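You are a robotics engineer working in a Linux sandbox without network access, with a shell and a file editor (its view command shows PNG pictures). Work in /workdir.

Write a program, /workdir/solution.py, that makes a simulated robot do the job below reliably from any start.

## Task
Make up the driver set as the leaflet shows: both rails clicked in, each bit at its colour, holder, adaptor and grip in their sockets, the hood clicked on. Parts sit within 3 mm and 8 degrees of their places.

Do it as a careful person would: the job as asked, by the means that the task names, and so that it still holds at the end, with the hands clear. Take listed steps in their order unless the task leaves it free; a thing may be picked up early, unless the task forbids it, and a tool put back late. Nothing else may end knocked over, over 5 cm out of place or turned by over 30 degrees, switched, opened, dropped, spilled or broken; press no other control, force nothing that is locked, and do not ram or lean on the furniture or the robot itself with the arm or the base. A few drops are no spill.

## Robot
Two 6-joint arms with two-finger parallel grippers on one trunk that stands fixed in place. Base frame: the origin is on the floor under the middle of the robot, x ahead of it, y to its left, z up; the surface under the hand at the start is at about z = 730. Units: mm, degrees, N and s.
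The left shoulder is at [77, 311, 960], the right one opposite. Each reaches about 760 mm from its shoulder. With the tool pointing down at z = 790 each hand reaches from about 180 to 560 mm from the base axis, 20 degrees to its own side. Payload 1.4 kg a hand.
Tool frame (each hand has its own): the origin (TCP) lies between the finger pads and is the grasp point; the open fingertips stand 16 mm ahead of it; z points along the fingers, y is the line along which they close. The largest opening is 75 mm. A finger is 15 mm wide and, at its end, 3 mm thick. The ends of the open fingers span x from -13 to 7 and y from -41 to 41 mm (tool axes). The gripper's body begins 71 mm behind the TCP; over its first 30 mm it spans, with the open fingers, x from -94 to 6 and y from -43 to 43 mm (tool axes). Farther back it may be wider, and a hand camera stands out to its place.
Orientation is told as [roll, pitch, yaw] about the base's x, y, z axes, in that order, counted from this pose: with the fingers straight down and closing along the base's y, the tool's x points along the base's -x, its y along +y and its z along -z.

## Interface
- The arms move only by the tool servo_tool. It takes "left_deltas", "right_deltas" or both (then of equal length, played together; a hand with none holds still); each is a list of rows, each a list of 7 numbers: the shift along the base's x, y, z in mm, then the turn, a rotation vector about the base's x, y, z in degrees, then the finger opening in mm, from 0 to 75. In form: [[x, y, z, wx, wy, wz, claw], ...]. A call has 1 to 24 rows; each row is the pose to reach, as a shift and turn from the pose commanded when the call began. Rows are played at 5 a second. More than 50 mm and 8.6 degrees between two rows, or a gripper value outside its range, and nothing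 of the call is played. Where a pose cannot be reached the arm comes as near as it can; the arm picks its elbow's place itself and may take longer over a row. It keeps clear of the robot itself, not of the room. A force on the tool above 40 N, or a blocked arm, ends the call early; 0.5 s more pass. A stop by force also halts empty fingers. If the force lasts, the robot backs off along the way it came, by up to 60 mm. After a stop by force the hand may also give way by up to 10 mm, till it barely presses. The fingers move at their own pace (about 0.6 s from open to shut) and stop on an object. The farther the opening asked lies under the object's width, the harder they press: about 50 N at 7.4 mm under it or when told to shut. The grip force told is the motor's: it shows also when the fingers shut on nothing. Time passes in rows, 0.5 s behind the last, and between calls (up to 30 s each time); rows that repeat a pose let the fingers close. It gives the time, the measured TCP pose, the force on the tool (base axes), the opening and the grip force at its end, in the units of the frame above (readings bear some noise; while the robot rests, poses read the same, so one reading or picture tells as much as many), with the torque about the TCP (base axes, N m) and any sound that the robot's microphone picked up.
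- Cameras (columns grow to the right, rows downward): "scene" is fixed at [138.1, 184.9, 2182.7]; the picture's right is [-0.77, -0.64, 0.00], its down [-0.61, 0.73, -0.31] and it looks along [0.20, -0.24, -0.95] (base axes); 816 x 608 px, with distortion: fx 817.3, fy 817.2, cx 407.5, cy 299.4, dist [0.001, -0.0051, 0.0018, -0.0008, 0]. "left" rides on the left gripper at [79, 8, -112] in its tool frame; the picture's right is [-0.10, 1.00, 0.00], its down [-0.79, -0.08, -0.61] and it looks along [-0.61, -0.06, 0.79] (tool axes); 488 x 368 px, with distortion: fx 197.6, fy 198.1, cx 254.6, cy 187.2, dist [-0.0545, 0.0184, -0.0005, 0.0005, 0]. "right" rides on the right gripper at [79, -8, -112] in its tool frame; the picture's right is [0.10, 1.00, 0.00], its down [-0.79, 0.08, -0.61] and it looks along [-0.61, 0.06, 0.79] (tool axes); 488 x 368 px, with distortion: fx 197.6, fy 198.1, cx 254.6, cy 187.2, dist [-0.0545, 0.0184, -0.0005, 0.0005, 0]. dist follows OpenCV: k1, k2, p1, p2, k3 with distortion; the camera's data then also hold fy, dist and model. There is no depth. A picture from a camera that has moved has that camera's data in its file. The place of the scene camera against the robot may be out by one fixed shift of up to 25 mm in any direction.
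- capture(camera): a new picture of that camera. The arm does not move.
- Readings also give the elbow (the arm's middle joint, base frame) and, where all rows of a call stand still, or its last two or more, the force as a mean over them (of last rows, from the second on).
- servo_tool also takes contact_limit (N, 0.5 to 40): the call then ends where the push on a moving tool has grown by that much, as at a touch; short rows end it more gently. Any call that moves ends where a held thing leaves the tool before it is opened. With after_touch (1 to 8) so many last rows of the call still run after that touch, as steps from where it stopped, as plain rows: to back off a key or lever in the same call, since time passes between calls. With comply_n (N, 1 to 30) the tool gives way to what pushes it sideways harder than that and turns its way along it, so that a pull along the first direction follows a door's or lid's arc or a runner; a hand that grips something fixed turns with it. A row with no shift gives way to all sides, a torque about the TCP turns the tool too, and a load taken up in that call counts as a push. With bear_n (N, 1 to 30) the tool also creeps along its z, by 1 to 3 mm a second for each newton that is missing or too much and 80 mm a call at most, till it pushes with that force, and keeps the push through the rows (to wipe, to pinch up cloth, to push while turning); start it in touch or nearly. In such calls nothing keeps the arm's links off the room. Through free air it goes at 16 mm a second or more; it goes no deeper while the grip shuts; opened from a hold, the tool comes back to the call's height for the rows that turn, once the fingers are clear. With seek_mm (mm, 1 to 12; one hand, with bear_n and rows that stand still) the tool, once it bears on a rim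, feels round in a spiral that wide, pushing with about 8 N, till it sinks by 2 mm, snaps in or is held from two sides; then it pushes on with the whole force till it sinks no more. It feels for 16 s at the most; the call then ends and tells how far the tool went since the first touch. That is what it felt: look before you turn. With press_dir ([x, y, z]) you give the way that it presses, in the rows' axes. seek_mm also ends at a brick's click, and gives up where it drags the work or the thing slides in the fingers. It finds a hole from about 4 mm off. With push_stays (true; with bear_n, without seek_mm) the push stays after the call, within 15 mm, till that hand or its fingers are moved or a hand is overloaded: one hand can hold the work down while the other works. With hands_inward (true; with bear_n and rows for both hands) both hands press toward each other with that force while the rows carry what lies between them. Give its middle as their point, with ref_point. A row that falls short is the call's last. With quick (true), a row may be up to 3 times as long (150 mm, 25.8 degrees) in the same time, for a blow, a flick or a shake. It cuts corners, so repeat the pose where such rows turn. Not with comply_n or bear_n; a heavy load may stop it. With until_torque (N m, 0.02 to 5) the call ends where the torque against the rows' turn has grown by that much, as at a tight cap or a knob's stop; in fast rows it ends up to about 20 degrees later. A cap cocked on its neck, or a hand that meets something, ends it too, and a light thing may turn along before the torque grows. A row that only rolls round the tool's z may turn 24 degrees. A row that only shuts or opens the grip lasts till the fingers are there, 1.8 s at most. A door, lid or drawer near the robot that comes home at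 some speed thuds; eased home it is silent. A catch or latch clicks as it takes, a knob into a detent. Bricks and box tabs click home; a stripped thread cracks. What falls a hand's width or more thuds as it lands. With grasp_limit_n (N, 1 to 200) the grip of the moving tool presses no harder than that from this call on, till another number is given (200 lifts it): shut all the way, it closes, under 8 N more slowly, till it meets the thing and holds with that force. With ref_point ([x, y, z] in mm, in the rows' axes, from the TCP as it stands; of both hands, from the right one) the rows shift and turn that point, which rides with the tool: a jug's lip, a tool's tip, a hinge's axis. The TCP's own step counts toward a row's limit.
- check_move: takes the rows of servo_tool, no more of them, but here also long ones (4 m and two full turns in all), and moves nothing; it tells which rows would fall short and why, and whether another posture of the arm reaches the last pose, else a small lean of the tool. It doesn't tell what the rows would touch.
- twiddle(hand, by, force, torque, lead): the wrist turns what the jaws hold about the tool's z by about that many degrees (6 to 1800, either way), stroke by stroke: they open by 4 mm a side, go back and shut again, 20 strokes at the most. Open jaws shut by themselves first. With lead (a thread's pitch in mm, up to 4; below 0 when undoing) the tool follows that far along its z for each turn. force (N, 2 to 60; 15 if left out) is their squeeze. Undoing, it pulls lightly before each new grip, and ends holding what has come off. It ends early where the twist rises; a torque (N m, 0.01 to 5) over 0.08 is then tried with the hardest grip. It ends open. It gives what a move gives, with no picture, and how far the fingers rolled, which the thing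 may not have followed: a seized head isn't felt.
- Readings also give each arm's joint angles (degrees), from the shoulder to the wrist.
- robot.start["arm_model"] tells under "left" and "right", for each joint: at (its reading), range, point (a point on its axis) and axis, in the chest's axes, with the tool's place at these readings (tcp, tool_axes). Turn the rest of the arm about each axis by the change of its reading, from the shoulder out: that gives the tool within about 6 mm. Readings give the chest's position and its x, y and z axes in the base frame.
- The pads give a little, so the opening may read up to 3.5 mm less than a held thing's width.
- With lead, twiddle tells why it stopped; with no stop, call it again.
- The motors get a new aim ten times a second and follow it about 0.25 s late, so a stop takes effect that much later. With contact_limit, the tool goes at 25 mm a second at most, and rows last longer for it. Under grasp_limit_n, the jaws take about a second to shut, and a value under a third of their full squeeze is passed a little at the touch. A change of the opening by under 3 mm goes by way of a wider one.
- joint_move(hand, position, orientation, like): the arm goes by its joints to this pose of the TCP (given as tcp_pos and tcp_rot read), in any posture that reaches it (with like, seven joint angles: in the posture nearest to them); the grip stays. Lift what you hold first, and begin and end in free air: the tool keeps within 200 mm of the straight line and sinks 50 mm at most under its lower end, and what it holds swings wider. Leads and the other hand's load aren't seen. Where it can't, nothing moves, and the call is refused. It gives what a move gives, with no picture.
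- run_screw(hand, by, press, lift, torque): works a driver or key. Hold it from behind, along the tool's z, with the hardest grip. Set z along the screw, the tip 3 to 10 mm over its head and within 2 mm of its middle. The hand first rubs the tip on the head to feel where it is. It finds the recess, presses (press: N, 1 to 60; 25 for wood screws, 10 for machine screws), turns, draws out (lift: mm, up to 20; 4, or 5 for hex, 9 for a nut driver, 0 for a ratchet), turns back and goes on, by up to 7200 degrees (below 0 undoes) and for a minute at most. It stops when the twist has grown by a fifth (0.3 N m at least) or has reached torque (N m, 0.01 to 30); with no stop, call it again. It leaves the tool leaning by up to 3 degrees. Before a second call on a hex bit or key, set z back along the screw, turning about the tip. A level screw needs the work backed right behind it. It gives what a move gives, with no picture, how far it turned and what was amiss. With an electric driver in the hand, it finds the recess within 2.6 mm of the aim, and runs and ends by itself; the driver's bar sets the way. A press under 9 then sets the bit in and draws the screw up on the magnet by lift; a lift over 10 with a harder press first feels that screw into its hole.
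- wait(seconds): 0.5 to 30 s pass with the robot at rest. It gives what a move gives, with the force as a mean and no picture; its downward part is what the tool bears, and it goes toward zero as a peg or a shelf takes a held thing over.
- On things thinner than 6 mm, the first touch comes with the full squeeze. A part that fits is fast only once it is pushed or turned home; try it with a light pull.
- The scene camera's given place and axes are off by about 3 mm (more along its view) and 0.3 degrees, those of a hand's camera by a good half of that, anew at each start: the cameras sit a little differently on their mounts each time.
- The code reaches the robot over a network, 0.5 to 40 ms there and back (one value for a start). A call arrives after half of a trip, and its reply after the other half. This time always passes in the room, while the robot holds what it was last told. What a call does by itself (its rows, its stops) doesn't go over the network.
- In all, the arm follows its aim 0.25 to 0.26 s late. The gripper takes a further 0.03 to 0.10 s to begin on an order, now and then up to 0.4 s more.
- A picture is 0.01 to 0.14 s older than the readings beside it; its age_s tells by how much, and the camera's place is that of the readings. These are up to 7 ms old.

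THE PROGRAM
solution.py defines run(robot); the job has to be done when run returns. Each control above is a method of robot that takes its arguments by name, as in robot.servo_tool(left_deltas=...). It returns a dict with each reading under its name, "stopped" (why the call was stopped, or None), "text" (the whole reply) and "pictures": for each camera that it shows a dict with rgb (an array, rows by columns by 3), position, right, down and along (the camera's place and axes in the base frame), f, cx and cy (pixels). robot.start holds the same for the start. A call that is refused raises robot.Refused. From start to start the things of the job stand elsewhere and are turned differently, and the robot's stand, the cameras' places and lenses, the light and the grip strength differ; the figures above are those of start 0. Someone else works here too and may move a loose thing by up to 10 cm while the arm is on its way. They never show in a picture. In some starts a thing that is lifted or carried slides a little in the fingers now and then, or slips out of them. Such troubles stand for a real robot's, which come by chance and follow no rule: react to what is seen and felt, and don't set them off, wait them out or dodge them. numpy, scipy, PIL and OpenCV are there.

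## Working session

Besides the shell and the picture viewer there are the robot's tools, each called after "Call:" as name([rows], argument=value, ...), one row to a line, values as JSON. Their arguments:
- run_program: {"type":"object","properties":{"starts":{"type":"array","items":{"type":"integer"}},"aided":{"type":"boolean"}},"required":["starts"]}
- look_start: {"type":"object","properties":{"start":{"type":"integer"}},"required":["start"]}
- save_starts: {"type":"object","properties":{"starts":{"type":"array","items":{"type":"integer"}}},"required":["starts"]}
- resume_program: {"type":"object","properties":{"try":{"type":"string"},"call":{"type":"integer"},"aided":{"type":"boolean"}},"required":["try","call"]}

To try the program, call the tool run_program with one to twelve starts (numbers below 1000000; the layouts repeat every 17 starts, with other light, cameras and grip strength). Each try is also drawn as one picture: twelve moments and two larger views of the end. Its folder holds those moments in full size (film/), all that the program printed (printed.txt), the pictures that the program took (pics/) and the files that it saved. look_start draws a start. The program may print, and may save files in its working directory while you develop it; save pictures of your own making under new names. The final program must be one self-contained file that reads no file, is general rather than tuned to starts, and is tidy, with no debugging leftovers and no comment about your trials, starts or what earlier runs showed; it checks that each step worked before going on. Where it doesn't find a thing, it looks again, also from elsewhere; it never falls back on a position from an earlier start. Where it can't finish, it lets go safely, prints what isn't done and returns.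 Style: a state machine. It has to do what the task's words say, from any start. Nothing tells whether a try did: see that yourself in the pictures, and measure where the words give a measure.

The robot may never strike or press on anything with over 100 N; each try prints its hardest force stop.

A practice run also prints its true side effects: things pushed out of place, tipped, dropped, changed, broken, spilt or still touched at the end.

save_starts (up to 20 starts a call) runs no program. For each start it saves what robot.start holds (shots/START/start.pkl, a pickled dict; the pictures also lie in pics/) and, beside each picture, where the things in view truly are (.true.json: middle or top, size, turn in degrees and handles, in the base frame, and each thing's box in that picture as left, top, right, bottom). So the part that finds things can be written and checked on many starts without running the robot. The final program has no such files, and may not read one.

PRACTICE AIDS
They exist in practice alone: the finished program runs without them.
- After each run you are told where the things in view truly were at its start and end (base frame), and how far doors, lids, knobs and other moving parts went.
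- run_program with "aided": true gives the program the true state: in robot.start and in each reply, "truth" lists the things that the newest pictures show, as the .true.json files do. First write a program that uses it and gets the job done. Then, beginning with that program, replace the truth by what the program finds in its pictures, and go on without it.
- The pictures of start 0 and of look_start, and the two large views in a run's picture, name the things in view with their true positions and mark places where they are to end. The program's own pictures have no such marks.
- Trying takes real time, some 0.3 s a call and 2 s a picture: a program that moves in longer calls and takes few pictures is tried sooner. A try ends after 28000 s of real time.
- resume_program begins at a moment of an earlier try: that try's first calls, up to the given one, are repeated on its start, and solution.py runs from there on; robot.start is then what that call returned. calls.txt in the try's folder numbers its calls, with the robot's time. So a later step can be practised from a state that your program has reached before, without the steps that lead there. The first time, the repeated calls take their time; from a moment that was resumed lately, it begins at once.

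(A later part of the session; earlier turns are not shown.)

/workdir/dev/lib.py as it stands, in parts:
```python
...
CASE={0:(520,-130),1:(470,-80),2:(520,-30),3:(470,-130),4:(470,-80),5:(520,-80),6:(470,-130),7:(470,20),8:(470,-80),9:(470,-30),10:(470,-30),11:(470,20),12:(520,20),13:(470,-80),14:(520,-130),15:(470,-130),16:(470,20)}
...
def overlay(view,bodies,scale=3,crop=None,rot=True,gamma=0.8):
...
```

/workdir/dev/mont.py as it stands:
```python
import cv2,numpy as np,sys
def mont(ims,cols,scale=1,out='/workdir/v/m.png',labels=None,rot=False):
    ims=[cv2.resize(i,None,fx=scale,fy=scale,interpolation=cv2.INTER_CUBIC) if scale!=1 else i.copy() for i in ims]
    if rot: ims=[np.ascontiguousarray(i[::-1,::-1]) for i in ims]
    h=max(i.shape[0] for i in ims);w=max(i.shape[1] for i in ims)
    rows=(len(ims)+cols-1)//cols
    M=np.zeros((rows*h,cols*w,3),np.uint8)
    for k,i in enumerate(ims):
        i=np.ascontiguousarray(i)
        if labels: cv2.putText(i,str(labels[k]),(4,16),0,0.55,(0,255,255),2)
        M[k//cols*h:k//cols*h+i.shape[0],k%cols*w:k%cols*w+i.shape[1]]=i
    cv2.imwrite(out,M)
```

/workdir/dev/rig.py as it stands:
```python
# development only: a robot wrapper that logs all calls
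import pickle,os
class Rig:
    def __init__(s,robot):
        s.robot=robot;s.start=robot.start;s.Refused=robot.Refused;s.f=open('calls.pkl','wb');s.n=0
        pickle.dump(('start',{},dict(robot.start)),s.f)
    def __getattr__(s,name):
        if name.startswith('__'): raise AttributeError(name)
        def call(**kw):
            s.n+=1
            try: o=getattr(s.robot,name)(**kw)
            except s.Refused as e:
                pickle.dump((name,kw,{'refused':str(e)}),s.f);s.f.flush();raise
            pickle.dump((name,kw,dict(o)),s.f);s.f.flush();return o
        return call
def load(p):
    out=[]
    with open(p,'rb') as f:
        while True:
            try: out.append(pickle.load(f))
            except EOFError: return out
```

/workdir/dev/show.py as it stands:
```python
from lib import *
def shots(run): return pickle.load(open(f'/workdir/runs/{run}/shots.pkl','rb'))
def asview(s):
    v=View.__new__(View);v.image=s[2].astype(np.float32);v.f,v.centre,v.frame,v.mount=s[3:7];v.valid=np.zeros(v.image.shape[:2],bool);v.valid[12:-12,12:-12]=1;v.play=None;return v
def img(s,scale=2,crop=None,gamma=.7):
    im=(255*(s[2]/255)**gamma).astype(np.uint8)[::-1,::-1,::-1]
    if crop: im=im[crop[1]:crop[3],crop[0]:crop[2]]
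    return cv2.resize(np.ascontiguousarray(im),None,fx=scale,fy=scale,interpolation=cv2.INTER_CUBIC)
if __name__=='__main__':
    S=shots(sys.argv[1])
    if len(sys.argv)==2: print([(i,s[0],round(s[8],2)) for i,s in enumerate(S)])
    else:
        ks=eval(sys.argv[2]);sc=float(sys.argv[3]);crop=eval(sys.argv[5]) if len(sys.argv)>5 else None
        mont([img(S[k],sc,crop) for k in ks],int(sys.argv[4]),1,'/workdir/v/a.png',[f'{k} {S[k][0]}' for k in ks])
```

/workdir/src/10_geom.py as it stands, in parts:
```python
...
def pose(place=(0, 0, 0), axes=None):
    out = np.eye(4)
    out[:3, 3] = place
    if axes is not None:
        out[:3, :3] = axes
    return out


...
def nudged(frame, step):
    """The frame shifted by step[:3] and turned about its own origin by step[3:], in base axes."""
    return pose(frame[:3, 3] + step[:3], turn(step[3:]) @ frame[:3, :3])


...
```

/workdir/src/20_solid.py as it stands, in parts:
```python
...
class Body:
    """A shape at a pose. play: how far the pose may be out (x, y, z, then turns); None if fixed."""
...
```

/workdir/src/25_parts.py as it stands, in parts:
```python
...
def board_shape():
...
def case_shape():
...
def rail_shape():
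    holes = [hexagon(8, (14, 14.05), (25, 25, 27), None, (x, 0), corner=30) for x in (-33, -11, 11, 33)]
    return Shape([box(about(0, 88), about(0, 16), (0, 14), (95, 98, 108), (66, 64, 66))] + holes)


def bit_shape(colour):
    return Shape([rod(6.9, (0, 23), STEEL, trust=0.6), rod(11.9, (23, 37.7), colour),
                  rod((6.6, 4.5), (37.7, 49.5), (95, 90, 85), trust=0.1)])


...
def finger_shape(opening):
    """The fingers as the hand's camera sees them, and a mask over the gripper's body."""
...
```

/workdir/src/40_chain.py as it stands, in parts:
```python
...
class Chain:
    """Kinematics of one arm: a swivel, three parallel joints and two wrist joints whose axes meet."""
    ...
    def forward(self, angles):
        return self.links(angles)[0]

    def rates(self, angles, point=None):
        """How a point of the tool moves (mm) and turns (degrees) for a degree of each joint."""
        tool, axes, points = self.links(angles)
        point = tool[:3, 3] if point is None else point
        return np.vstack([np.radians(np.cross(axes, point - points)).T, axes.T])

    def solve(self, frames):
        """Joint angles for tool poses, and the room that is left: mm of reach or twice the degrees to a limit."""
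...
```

Call:
run_program(starts=[11], aided=true)

```text
start 11: the program ran to its end; ended at 154 s after 146 calls; force stops 0; side effects: none; picture: runs/009_start11/film.png
truly, at the start (base frame, mm): red collar bit middle [510.0, 280.0, 765.0], turned -90.0 degrees; orange collar bit middle [450.0, 240.0, 765.0], turned -90.0 degrees; yellow collar bit middle [510.0, 200.0, 765.0], turned -90.0 degrees; green collar bit middle [450.0, 320.0, 765.0], turned -90.0 degrees; blue collar bit middle [450.0, 200.0, 765.0], turned -90.0 degrees; purple collar bit middle [510.0, 240.0, 765.0], turned -90.0 degrees; pink collar bit middle [450.0, 280.0, 765.0], turned -90.0 degrees; white collar bit middle [510.0, 320.0, 765.0], turned -90.0 degrees; silver bit holder middle [435.0, -215.0, 767.0], turned -90.0 degrees; gold socket adaptor middle [391.0, -97.0, 762.0], turned 104.0 degrees; stubby grip middle [389.0, -304.0, 765.0], turned -168.0 degrees; bit rail middle [572.0, 124.0, 747.0], turned -131.0 degrees; bit rail middle [593.0, -62.0, 747.0], turned -22.0 degrees; clear hood middle [556.0, -258.0, 770.0], turned -48.0 degrees; driver case middle [470.0, 20.0, 749.0], turned -90.0 degrees; driver set board middle [510.0, 20.0, 742.0], turned -90.0 degrees
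truly, at the end (base frame, mm): red collar bit middle [455.0, 99.0, 759.0], turned -180.0 degrees; orange collar bit middle [478.0, 77.0, 773.0], turned -90.0 degrees; yellow collar bit middle [479.0, 55.0, 782.0], turned -75.0 degrees; blue collar bit middle [450.0, 200.0, 765.0], turned -90.0 degrees; purple collar bit middle [510.0, 240.0, 765.0], turned -90.0 degrees; pink collar bit middle [450.0, 280.0, 765.0], turned -90.0 degrees; silver bit holder middle [435.0, -215.0, 767.0], turned -90.0 degrees; gold socket adaptor middle [391.0, -97.0, 762.0], turned 104.0 degrees; stubby grip middle [389.0, -304.0, 765.0], turned -168.0 degrees; bit rail middle [478.0, 66.0, 753.0], turned 90.0 degrees; bit rail middle [593.0, -62.0, 747.0], turned -22.0 degrees; clear hood middle [556.0, -258.0, 770.0], turned -49.0 degrees; driver case middle [471.0, 19.0, 749.0], turned -90.0 degrees; driver set board middle [510.0, 20.0, 742.0], turned -90.0 degrees; driver set leaflet middle [774.0, -87.0, 863.0], turned -92.0 degrees
```

```bash
cd /workdir; cat runs/009_start11/out.txt
```

```text
calib 75 [ 1.02  0.35 -2.04  0.05 -0.13  0.01] 0.95
calib 20 [ 1.08  0.32 -2.07  0.08 -0.08  0.01] 1.00
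  aligned 1 [-0.3  -0.31 -0.02  0.13  0.35 -0.01] 0.58
closed rail1 14.8 [ 0.6 -0.8  0.6] inhand [10.03 -0.08 22.91] [-0.42  0.01 -0.91] 0.64
lifted 14.8 [ 0.06 -0.12  0.17 -0.02  0.   -0.01] 0.76
  aligned 1 [-0.1  -0.03 -0.32  0.15  0.11 -0.25] 0.72
N 24 
down [ 0.25 -0.44  3.23 -0.13 -0.18  0.03] [-1.2  0.3  0.8] 
press 2 [ 0.78 -0.74  0.46 -0.35 -0.22  0.05] [-2.7  1.3  2.8] 14.8 
press 8 [ 0.44 -0.55 -0.57 -0.3  -0.15  0.1 ] [-1.7  2.1  5.4] 14.8 heard: snap
press 16 [ 0.53 -0.61 -0.59 -0.38 -0.14  0.23] [-1.5  2.   9.8] 14.8 
press 25 [ 0.51 -0.6  -0.6  -0.45 -0.14  0.22] [-4.5  4.3 12.4] 14.8 
press 35 [ 0.49 -0.72 -0.7  -0.49 -0.13  0.23] [-6.9  5.1 17.6] 14.8 
after [0.29 0.67 0.46 0.04 0.55 0.19] 0.91 case [-0.98 -0.83  0.01 -0.01 -0.02 -0.21]
[(array([ 6., 47., 13.]), 90.0, 0), (array([123., -82.,   7.]), -22.0, 0)]
  aligned 1 [-0.24  0.33  0.46  0.99  0.19  0.39] 0.75
closed red 10.4 [-0.2 -1.1 -0.1] inhand [13.01 -0.97 37.25] [-0.34  0.02 -0.94] 0.69
lifted 10.4 [ 0.05  0.25  0.08  0.09 -0.2  -0.04] 0.83
  aligned 3 [-0.81  0.3  -1.37  2.55  2.18 -0.52] 0.82
N 62 red
down [-0.33  0.15  9.36  0.17 -0.35  0.48] [ 3.8 -0.9  0.7] 
press 0 [ 0.3  -0.06  8.56  0.62  0.27  3.39] [-4.3  1.8  6. ] 10.4 
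press 6 [ 0.25 -0.04  8.46  0.65  0.59  1.46] [-1.1 -1.  12. ] 10.4 
press 14 [0.23 0.5  7.14 3.43 4.05 2.06] [-2.   0.9 16.7] 10.4 
after [-0.21  0.04  9.65  3.41  5.41  2.25] 0.39 case [-0.11 -0.84 -0.   -0.01 -0.01 -0.27]
[(array([-16.,  80.,  20.]), 137.0, 105)]
  aligned 2 [-0.27 -0.07 -1.05 -0.78  0.29  0.06] 0.77
closed orange 10.8 [ 0.5 -0.1 -0.4] inhand [12.61  0.59 35.78] [-0.34 -0.01 -0.94] 0.71
lifted 10.8 [ 0.    0.01  0.03  0.03 -0.05 -0.01] 0.59
  aligned 3 [-0.47 -0.04  2.04 -1.13 -2.08  1.28] 0.78
N 98 orange
down [-0.32 -0.2  10.96 -0.78 -2.31  1.58] [-4.9  1.3 -0.1] 
press 0 [-4.86  1.24  9.79 -0.86 -2.77 -6.16] [-6.4  3.3  2.4] 10.8 
press 6 [-5.71  1.54 10.69  0.63  0.1  -3.16] [-8.9  4.2  6.6] 10.8 
press 14 [-6.49  1.17 10.95  0.08  0.37 -1.37] [-10.5   5.    9.9] 10.8 
after [-6.89  0.46 12.51 -1.66 -0.18 -1.45] 0.65 case [ 0.6  -1.03 -0.04  0.03 -0.01 -0.24]
[(array([ 8., 57., 33.]), -90.0, 0)]
  aligned 1 [-0.2   0.33 -0.72 -0.8   0.34 -0.23] 0.69
closed yellow 10.4 [ 1.3 -1.7  0. ] inhand [12.75  0.27 36.09] [-0.34 -0.02 -0.94] 0.73
lifted 10.4 [-0.   -0.01 -0.01  0.08 -0.06 -0.03] 0.78
  aligned 3 [-0.81 -0.24  0.56 -0.91 -1.75  0.97] 0.74
N 132 yellow
down [-0.61 -1.5  14.48 -0.37 -0.67 -0.58] [-5.   1.5  0.5] 
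press 0 [-0.47 -1.4  13.78  0.04  0.51 -1.24] [-8.5  4.   6.5] 10.4 
press 6 [-3.26  0.2  14.5  -0.1  -1.3  -4.05] [ 0.7 -0.6 11.5] 10.4 
press 14 [-4.    0.12 15.86  0.55 -1.51  4.38] [-6.4  3.7 11.9] 10.4 
after [-3.74 -0.13 18.2  -0.25 -1.78  4.17] 0.75 case [ 0.74 -0.91 -0.1   0.04 -0.   -0.13]
[(array([ 9., 35., 42.]), -75.0, 4)]
```

```bash
cd /workdir; cat >> dev/show.py <<'EOF'
def bodies(s,c):
    import x3
    sh=lambda n:rail_shape() if 'rail' in n else bit_shape(COLOURS[n]) if n in COLOURS else globals()[n+'_shape']()
    return [Body(board_shape(),pose(c)),Body(case_shape(),s[10]),Body(finger_shape(s[7]),np.eye(4),on_hand=True)]+[Body(sh(n),f,on_hand=h) for n,f,h in s[9]]
EOF
python3 dev/show.py 009_start11 | sed 's/np.float64//g'; cat > dev/ov.py <<'EOF'
from show import *
S=shots(sys.argv[1]);c=CASE[int(sys.argv[1].split('start')[1])%17]+(740,);ks=eval(sys.argv[2]);sc=int(sys.argv[3]);crop=eval(sys.argv[5])
mont([overlay(asview(S[k]),bodies(S[k],c),sc,crop) for k in ks],int(sys.argv[4]),1,'/workdir/v/a.png',[f'{k} {S[k][0]}' for k in ks])
EOF
```

```text
[(0, '', (0.82)), (1, 'over', (0.54)), (2, 'at', (0.56)), (3, 'align', (0.58)), (4, 'align', (0.58)), (5, 'closed', (0.56)), (6, 'lifted', (0.71)), (7, 'above', (0.77)), (8, 'align', (0.72)), (9, 'align', (0.72)), (10, 'down', (0.71)), (11, 'press', (0.73)), (12, 'press', (0.72)), (13, 'press', (0.71)), (14, 'press', (0.73)), (15, 'press', (0.73)), (16, 'after', (0.75)), (17, 'over', (0.73)), (18, 'at', (0.78)), (19, 'align', (0.76)), (20, 'align', (0.75)), (21, 'closed', (0.75)), (22, 'lifted', (0.73)), (23, 'above', (0.82)), (24, 'align', (0.83)), (25, 'align', (0.81)), (26, 'align', (0.81)), (27, 'align', (0.82)), (28, 'down', (0.81)), (29, 'press', (0.8)), (30, 'press', (0.84)), (31, 'press', (0.78)),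 (32, 'after', (0.82)), (33, 'over', (0.85)), (34, 'at', (0.77)), (35, 'align', (0.78)), (36, 'align', (0.78)), (37, 'align', (0.77)), (38, 'closed', (0.77)), (39, 'lifted', (0.84)), (40, 'above', (0.83)), (41, 'align', (0.79)), (42, 'align', (0.77)), (43, 'align', (0.78)), (44, 'align', (0.78)), (45, 'down', (0.8)), (46, 'press', (0.8)), (47, 'press', (0.68)), (48, 'press', (0.74)), (49, 'after', (0.82)), (50, 'over', (0.7)), (51, 'at', (0.69)), (52, 'align', (0.69)), (53, 'align', (0.69)), (54, 'closed', (0.69)), (55, 'lifted', (0.71)), (56, 'above', (0.79)), (57, 'align', (0.75)), (58, 'align', (0.74)), (59, 'align', (0.73)), (60, 'align', (0.74)), (61, 'down', (0.76)), (62, 'press', (0.77)), (63, 'press', (0.78)), (64, 'press', (0.8)), (65, 'after', (0.84))]
```

```bash
cd /workdir; python3 dev/ov.py 009_start11 "[27,29,31,32,44,45,46,48,49,60,62,65]" 4 4 "(215,130,315,260)"; python3 - <<'EOF'
import sys;sys.path.insert(0,'/workdir/dev')
from lib import *
from rig import load
C=load('runs/009_start11/calls.pkl')
for i in range(96,112):
    n,kw,o=C[i]
    if n=='servo_tool': print(i,o['left_tcp_pos'],o['left_tcp_rot'],o['left_joint angles'],o['left_opening'],o['text'].split('chest axes')[1].split('\n')[1:])
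EOF
```

```text
97 [476.2, 77.1, 800.7] [-3.4, -19.0, -9.0] [27.5, 44.4, 0.0, 84.5, 32.0, 92.7, 17.5] 10.8 []
99 [478.4, 77.3, 794.1] [-2.7, -17.1, -10.3] [27.4, 47.1, 0.0, 80.9, 35.0, 92.3, 16.3] 10.8 []
101 [479.4, 76.9, 786.1] [-2.1, -15.1, -12.0] [27.3, 49.9, 0.0, 77.3, 37.6, 91.9, 14.8] 10.8 []
103 [481.8, 77.1, 785.2] [-1.0, -11.6, -7.3] [27.1, 53.9, 0.0, 69.7, 45.1, 93.0, 19.4] 10.8 []
105 [481.5, 77.0, 784.5] [-1.1, -11.0, -5.9] [27.0, 54.5, 0.0, 68.8, 46.0, 92.9, 20.8] 10.8 []
107 [481.2, 77.0, 786.0] [-1.1, -10.9, -5.9] [27.0, 54.4, 0.0, 68.7, 46.3, 92.9, 20.8] 10.8 []
108 [481.1, 76.9, 786.2] [-1.1, -10.9, -5.9] [27.1, 54.4, 0.0, 68.7, 46.4, 92.9, 20.8] 16.9 []
109 [479.2, 75.6, 830.5] [-0.9, -10.5, -6.2] [27.3, 51.4, 0.0, 63.9, 54.6, 92.9, 20.8] 16.9 []
```

View /workdir/v/a.png

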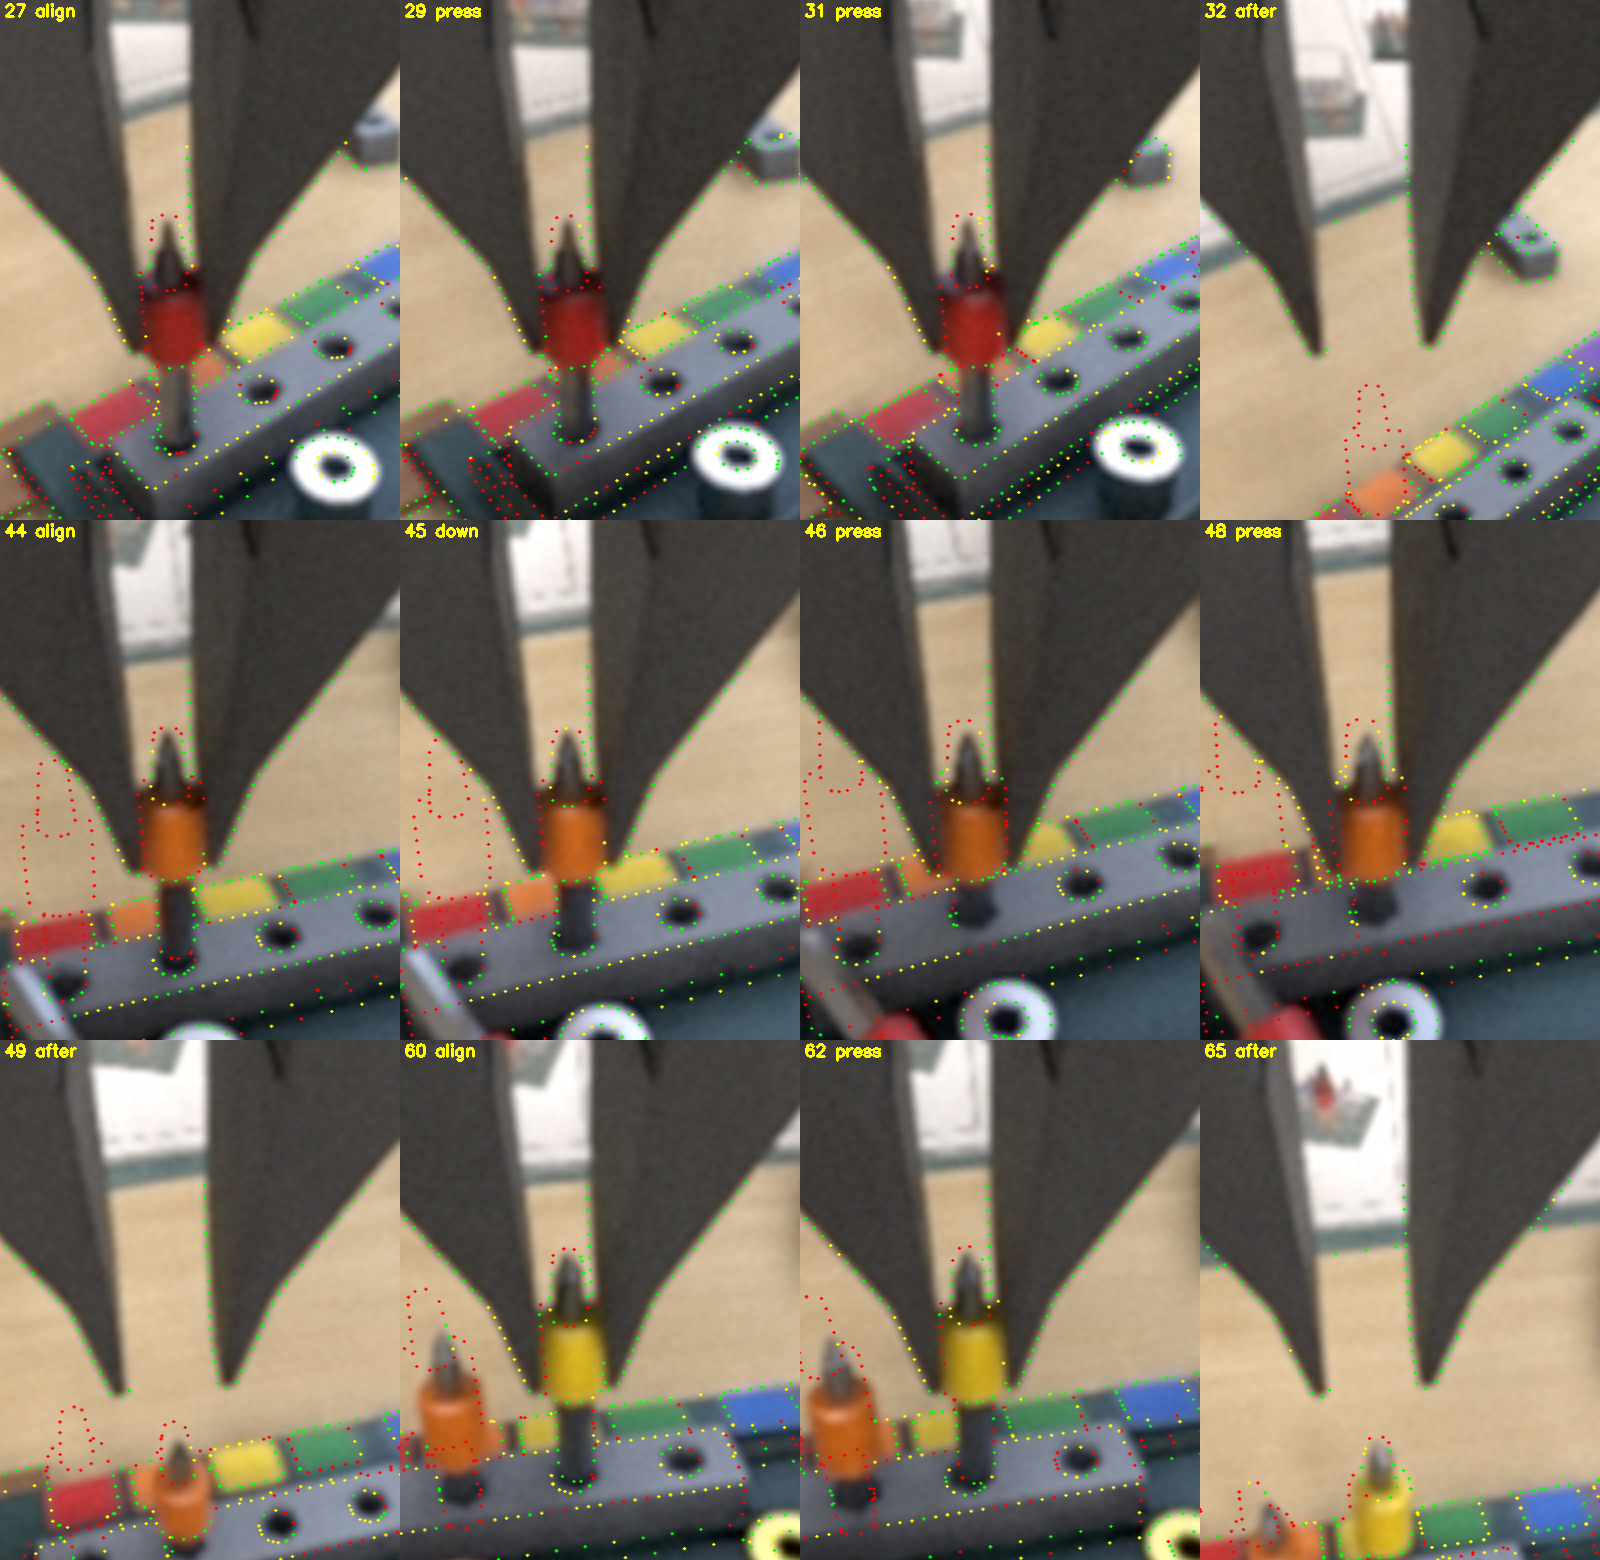

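```bash
cd /workdir
cat > dev/t11.py <<'EOF'
from lib import *
from rig import load
rows=[]
for run in ('008_start11','009_start11'):
    C=load(f'/workdir/runs/{run}/calls.pkl');st=C[0][2];ch=Chain(st,'left');aim=ch.forward(ch.zero)
    for n,kw,o in C[1:]:
        if n!='servo_tool' or 'refused' in o: continue
        aim=nudged(aim,np.array(kw['left_deltas'][-1][:6]));qa=ch.solve(aim)[0];q=np.array(o['left_joint angles'])[JOINTS]
        J=ch.rates(q);J=np.vstack([np.degrees(J[:3])/1000,J[3:]]);tau=-J.T@np.r_[o['left_contact_force'],o['left_moment']]
        rows.append((qa-q,tau))
d=np.array([r[0] for r in rows]);t=np.array([r[1] for r in rows])
for i in np.flatnonzero(np.abs(d).max(1)>2): print(i,d[i],t[i])
for j in range(6):
    A=np.c_[np.radians(d[:,j]),np.ones(len(d))];k=np.linalg.lstsq(A,t[:,j],rcond=None)[0];print(j,k,np.std(A@k-t[:,j]))
EOF
python3 dev/t11.py
```

```text
14 [ 0.34  2.17 -0.03 -1.26  0.4  -0.96] [ 0.49  1.65  0.54 -0.25  0.04 -0.11]
15 [ 0.47  2.76  0.79 -2.28  0.66 -0.86] [ 0.48  4.31  2.43  0.28  0.13 -0.03]
16 [ 0.49  3.55  1.28 -3.71  0.73 -0.96] [ 0.86  4.35  1.6  -0.49  0.04 -0.13]
17 [ 0.48  4.79  1.29 -4.78  0.78 -0.87] [ 0.21  6.32  2.25 -0.77  0.33 -0.25]
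18 [ 0.37  5.98  1.42 -6.05  0.86 -0.98] [ 0.73  7.47  2.65 -0.9   0.23 -0.19]
33 [ 0.13  2.18  0.63 -1.45  0.75 -0.67] [ 0.46  1.78  0.27 -0.64  0.2  -0.2 ]
34 [ 0.24  3.07  0.84 -2.49  0.86 -0.75] [ 0.45  3.71  1.36 -0.56  0.24 -0.2 ]
35 [ 0.32  4.25  1.   -3.66  0.91 -0.76] [ 0.71  4.22  0.71 -1.34  0.17 -0.32]
36 [ 0.34  5.41  1.07 -5.02  1.03 -0.8 ] [ 0.42  6.16  1.17 -1.72  0.38 -0.34]
51 [-0.33  2.47  0.48 -1.75 -1.02 -0.73] [ 0.01  1.78 -0.17 -0.88 -0.01 -0.13]
52 [-0.29  2.54  2.13 -3.84 -0.84 -0.86] [-0.58  4.99  2.84  0.32  0.23 -0.11]
53 [-0.19  3.42  2.66 -5.16 -0.7  -0.77] [ 0.05  6.74  3.48  0.17  0.08 -0.1 ]
70 [-0.47  3.23 -0.71 -1.84  0.41  1.71] [-0.39  1.57 -1.37 -2.1   0.17  0.28]
71 [-0.55  4.07 -0.37 -4.59  0.4   2.01] [-0.38  2.69 -1.22 -2.59  0.05  0.32]
86 [-0.43  2.86 -0.52 -2.17  0.68  0.92] [-0.48  1.46 -1.45 -2.11  0.23  0.19]
87 [-0.15  2.74  2.25 -4.19  0.91  1.19] [-0.15  5.33  3.18  0.41  0.07  0.04]
88 [-0.59  4.41  0.05 -4.55  0.86  2.93] [-0.37  4.29  0.61 -1.54  0.11  0.49]
0 [34.98  0.  ] 0.309400931807777
1 [62.61 -0.07] 0.904134431490918
2 [63.37 -0.  ] 0.8491187901698934
3 [ 9.13 -0.2 ] 0.7246562472232712
4 [7.27 0.02] 0.1107328615022899
5 [9.25 0.01] 0.09773993177361136
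```

```bash
cd /workdir; ls -la . src dev; wc -l src/* dev/*.py
```

```text
.:
total 44
drwxr-xr-x  9 agent agent 4096 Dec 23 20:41 .
drwxr-xr-x 22 root  root  4096 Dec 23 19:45 ..
drwxr-xr-x  3 agent agent 4096 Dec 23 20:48 dev
drwxr-xr-x  2 agent agent 4096 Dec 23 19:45 pics
drwxr-xr-x 17 agent agent 4096 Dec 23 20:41 runs
drwxr-xr-x 19 agent agent 4096 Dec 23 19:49 shots
-rw-r--r--  1 agent agent  757 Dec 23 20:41 solution.py
drwxr-xr-x  2 agent agent 4096 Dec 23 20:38 src
drwxr-xr-x  3 agent agent 4096 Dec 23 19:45 start0
drwxr-xr-x  2 agent agent 4096 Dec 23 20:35 v

dev:
total 120
drwxr-xr-x 3 agent agent 4096 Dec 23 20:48 .
drwxr-xr-x 9 agent agent 4096 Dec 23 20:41 ..
drwxr-xr-x 2 agent agent 4096 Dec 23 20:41 __pycache__
-rw-r--r-- 1 agent agent 1553 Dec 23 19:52 base0.py
-rw-r--r-- 1 agent agent 2464 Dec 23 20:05 bundle.py
-rw-r--r-- 1 agent agent 4055 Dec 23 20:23 chain_old.py
-rw-r--r-- 1 agent agent 2275 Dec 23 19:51 kin.py
-rw-r--r-- 1 agent agent 1242 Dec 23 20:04 lib.py
-rw-r--r-- 1 agent agent  662 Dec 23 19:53 mont.py
-rw-r--r-- 1 agent agent  291 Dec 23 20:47 ov.py
-rw-r--r-- 1 agent agent 2518 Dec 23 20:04 pmodel.py
-rw-r--r-- 1 agent agent  805 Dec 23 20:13 rig.py
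-rw-r--r-- 1 agent agent 1213 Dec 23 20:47 show.py
-rw-r--r-- 1 agent agent 1081 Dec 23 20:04 t1.py
-rw-r--r-- 1 agent agent 4729 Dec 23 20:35 t10.py
-rw-r--r-- 1 agent agent  816 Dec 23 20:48 t11.py
-rw-r--r-- 1 agent agent  558 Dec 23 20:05 t2.py
-rw-r--r-- 1 agent agent  861 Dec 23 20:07 t3.py
-rw-r--r-- 1 agent agent 1246 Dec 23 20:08 t4.py
-rw-r--r-- 1 agent agent  975 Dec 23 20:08 t5.py
-rw-r--r-- 1 agent agent 1681 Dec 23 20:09 t6.py
-rw-r--r-- 1 agent agent 1782 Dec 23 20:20 t7.py
-rw-r--r-- 1 agent agent  772 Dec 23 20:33 t8.py
-rw-r--r-- 1 agent agent 1273 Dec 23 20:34 t9.py
-rw-r--r-- 1 agent agent 1280 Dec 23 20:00 top.py
-rw-r--r-- 1 agent agent 2428 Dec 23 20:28 x2.py
-rw-r--r-- 1 agent agent 5459 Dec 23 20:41 x3.py
-rw-r--r-- 1 agent agent 1882 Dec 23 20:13 xarm.py

src:
total 60
drwxr-xr-x 2 agent agent  4096 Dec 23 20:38 .
drwxr-xr-x 9 agent agent  4096 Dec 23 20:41 ..
-rw-r--r-- 1 agent agent  1966 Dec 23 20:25 10_geom.py
-rw-r--r-- 1 agent agent  3828 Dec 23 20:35 20_solid.py
-rw-r--r-- 1 agent agent  5363 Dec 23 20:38 25_parts.py
-rw-r--r-- 1 agent agent 15840 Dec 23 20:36 30_vision.py
-rw-r--r-- 1 agent agent  4689 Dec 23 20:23 40_chain.py
-rw-r--r-- 1 agent agent 10209 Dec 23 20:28 50_arm.py
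   72 src/10_geom.py
   75 src/20_solid.py
   98 src/25_parts.py
  281 src/30_vision.py
   81 src/40_chain.py
  198 src/50_arm.py
   31 dev/base0.py
   41 dev/bundle.py
   70 dev/chain_old.py
   51 dev/kin.py
   18 dev/lib.py
   12 dev/mont.py
    3 dev/ov.py
   31 dev/pmodel.py
   21 dev/rig.py
   18 dev/show.py
   16 dev/t1.py
   53 dev/t10.py
   14 dev/t11.py
   12 dev/t2.py
   16 dev/t3.py
   21 dev/t4.py
   20 dev/t5.py
   33 dev/t6.py
   32 dev/t7.py
   10 dev/t8.py
   14 dev/t9.py
   19 dev/top.py
   39 dev/x2.py
   72 dev/x3.py
   33 dev/xarm.py
 1505 total
```

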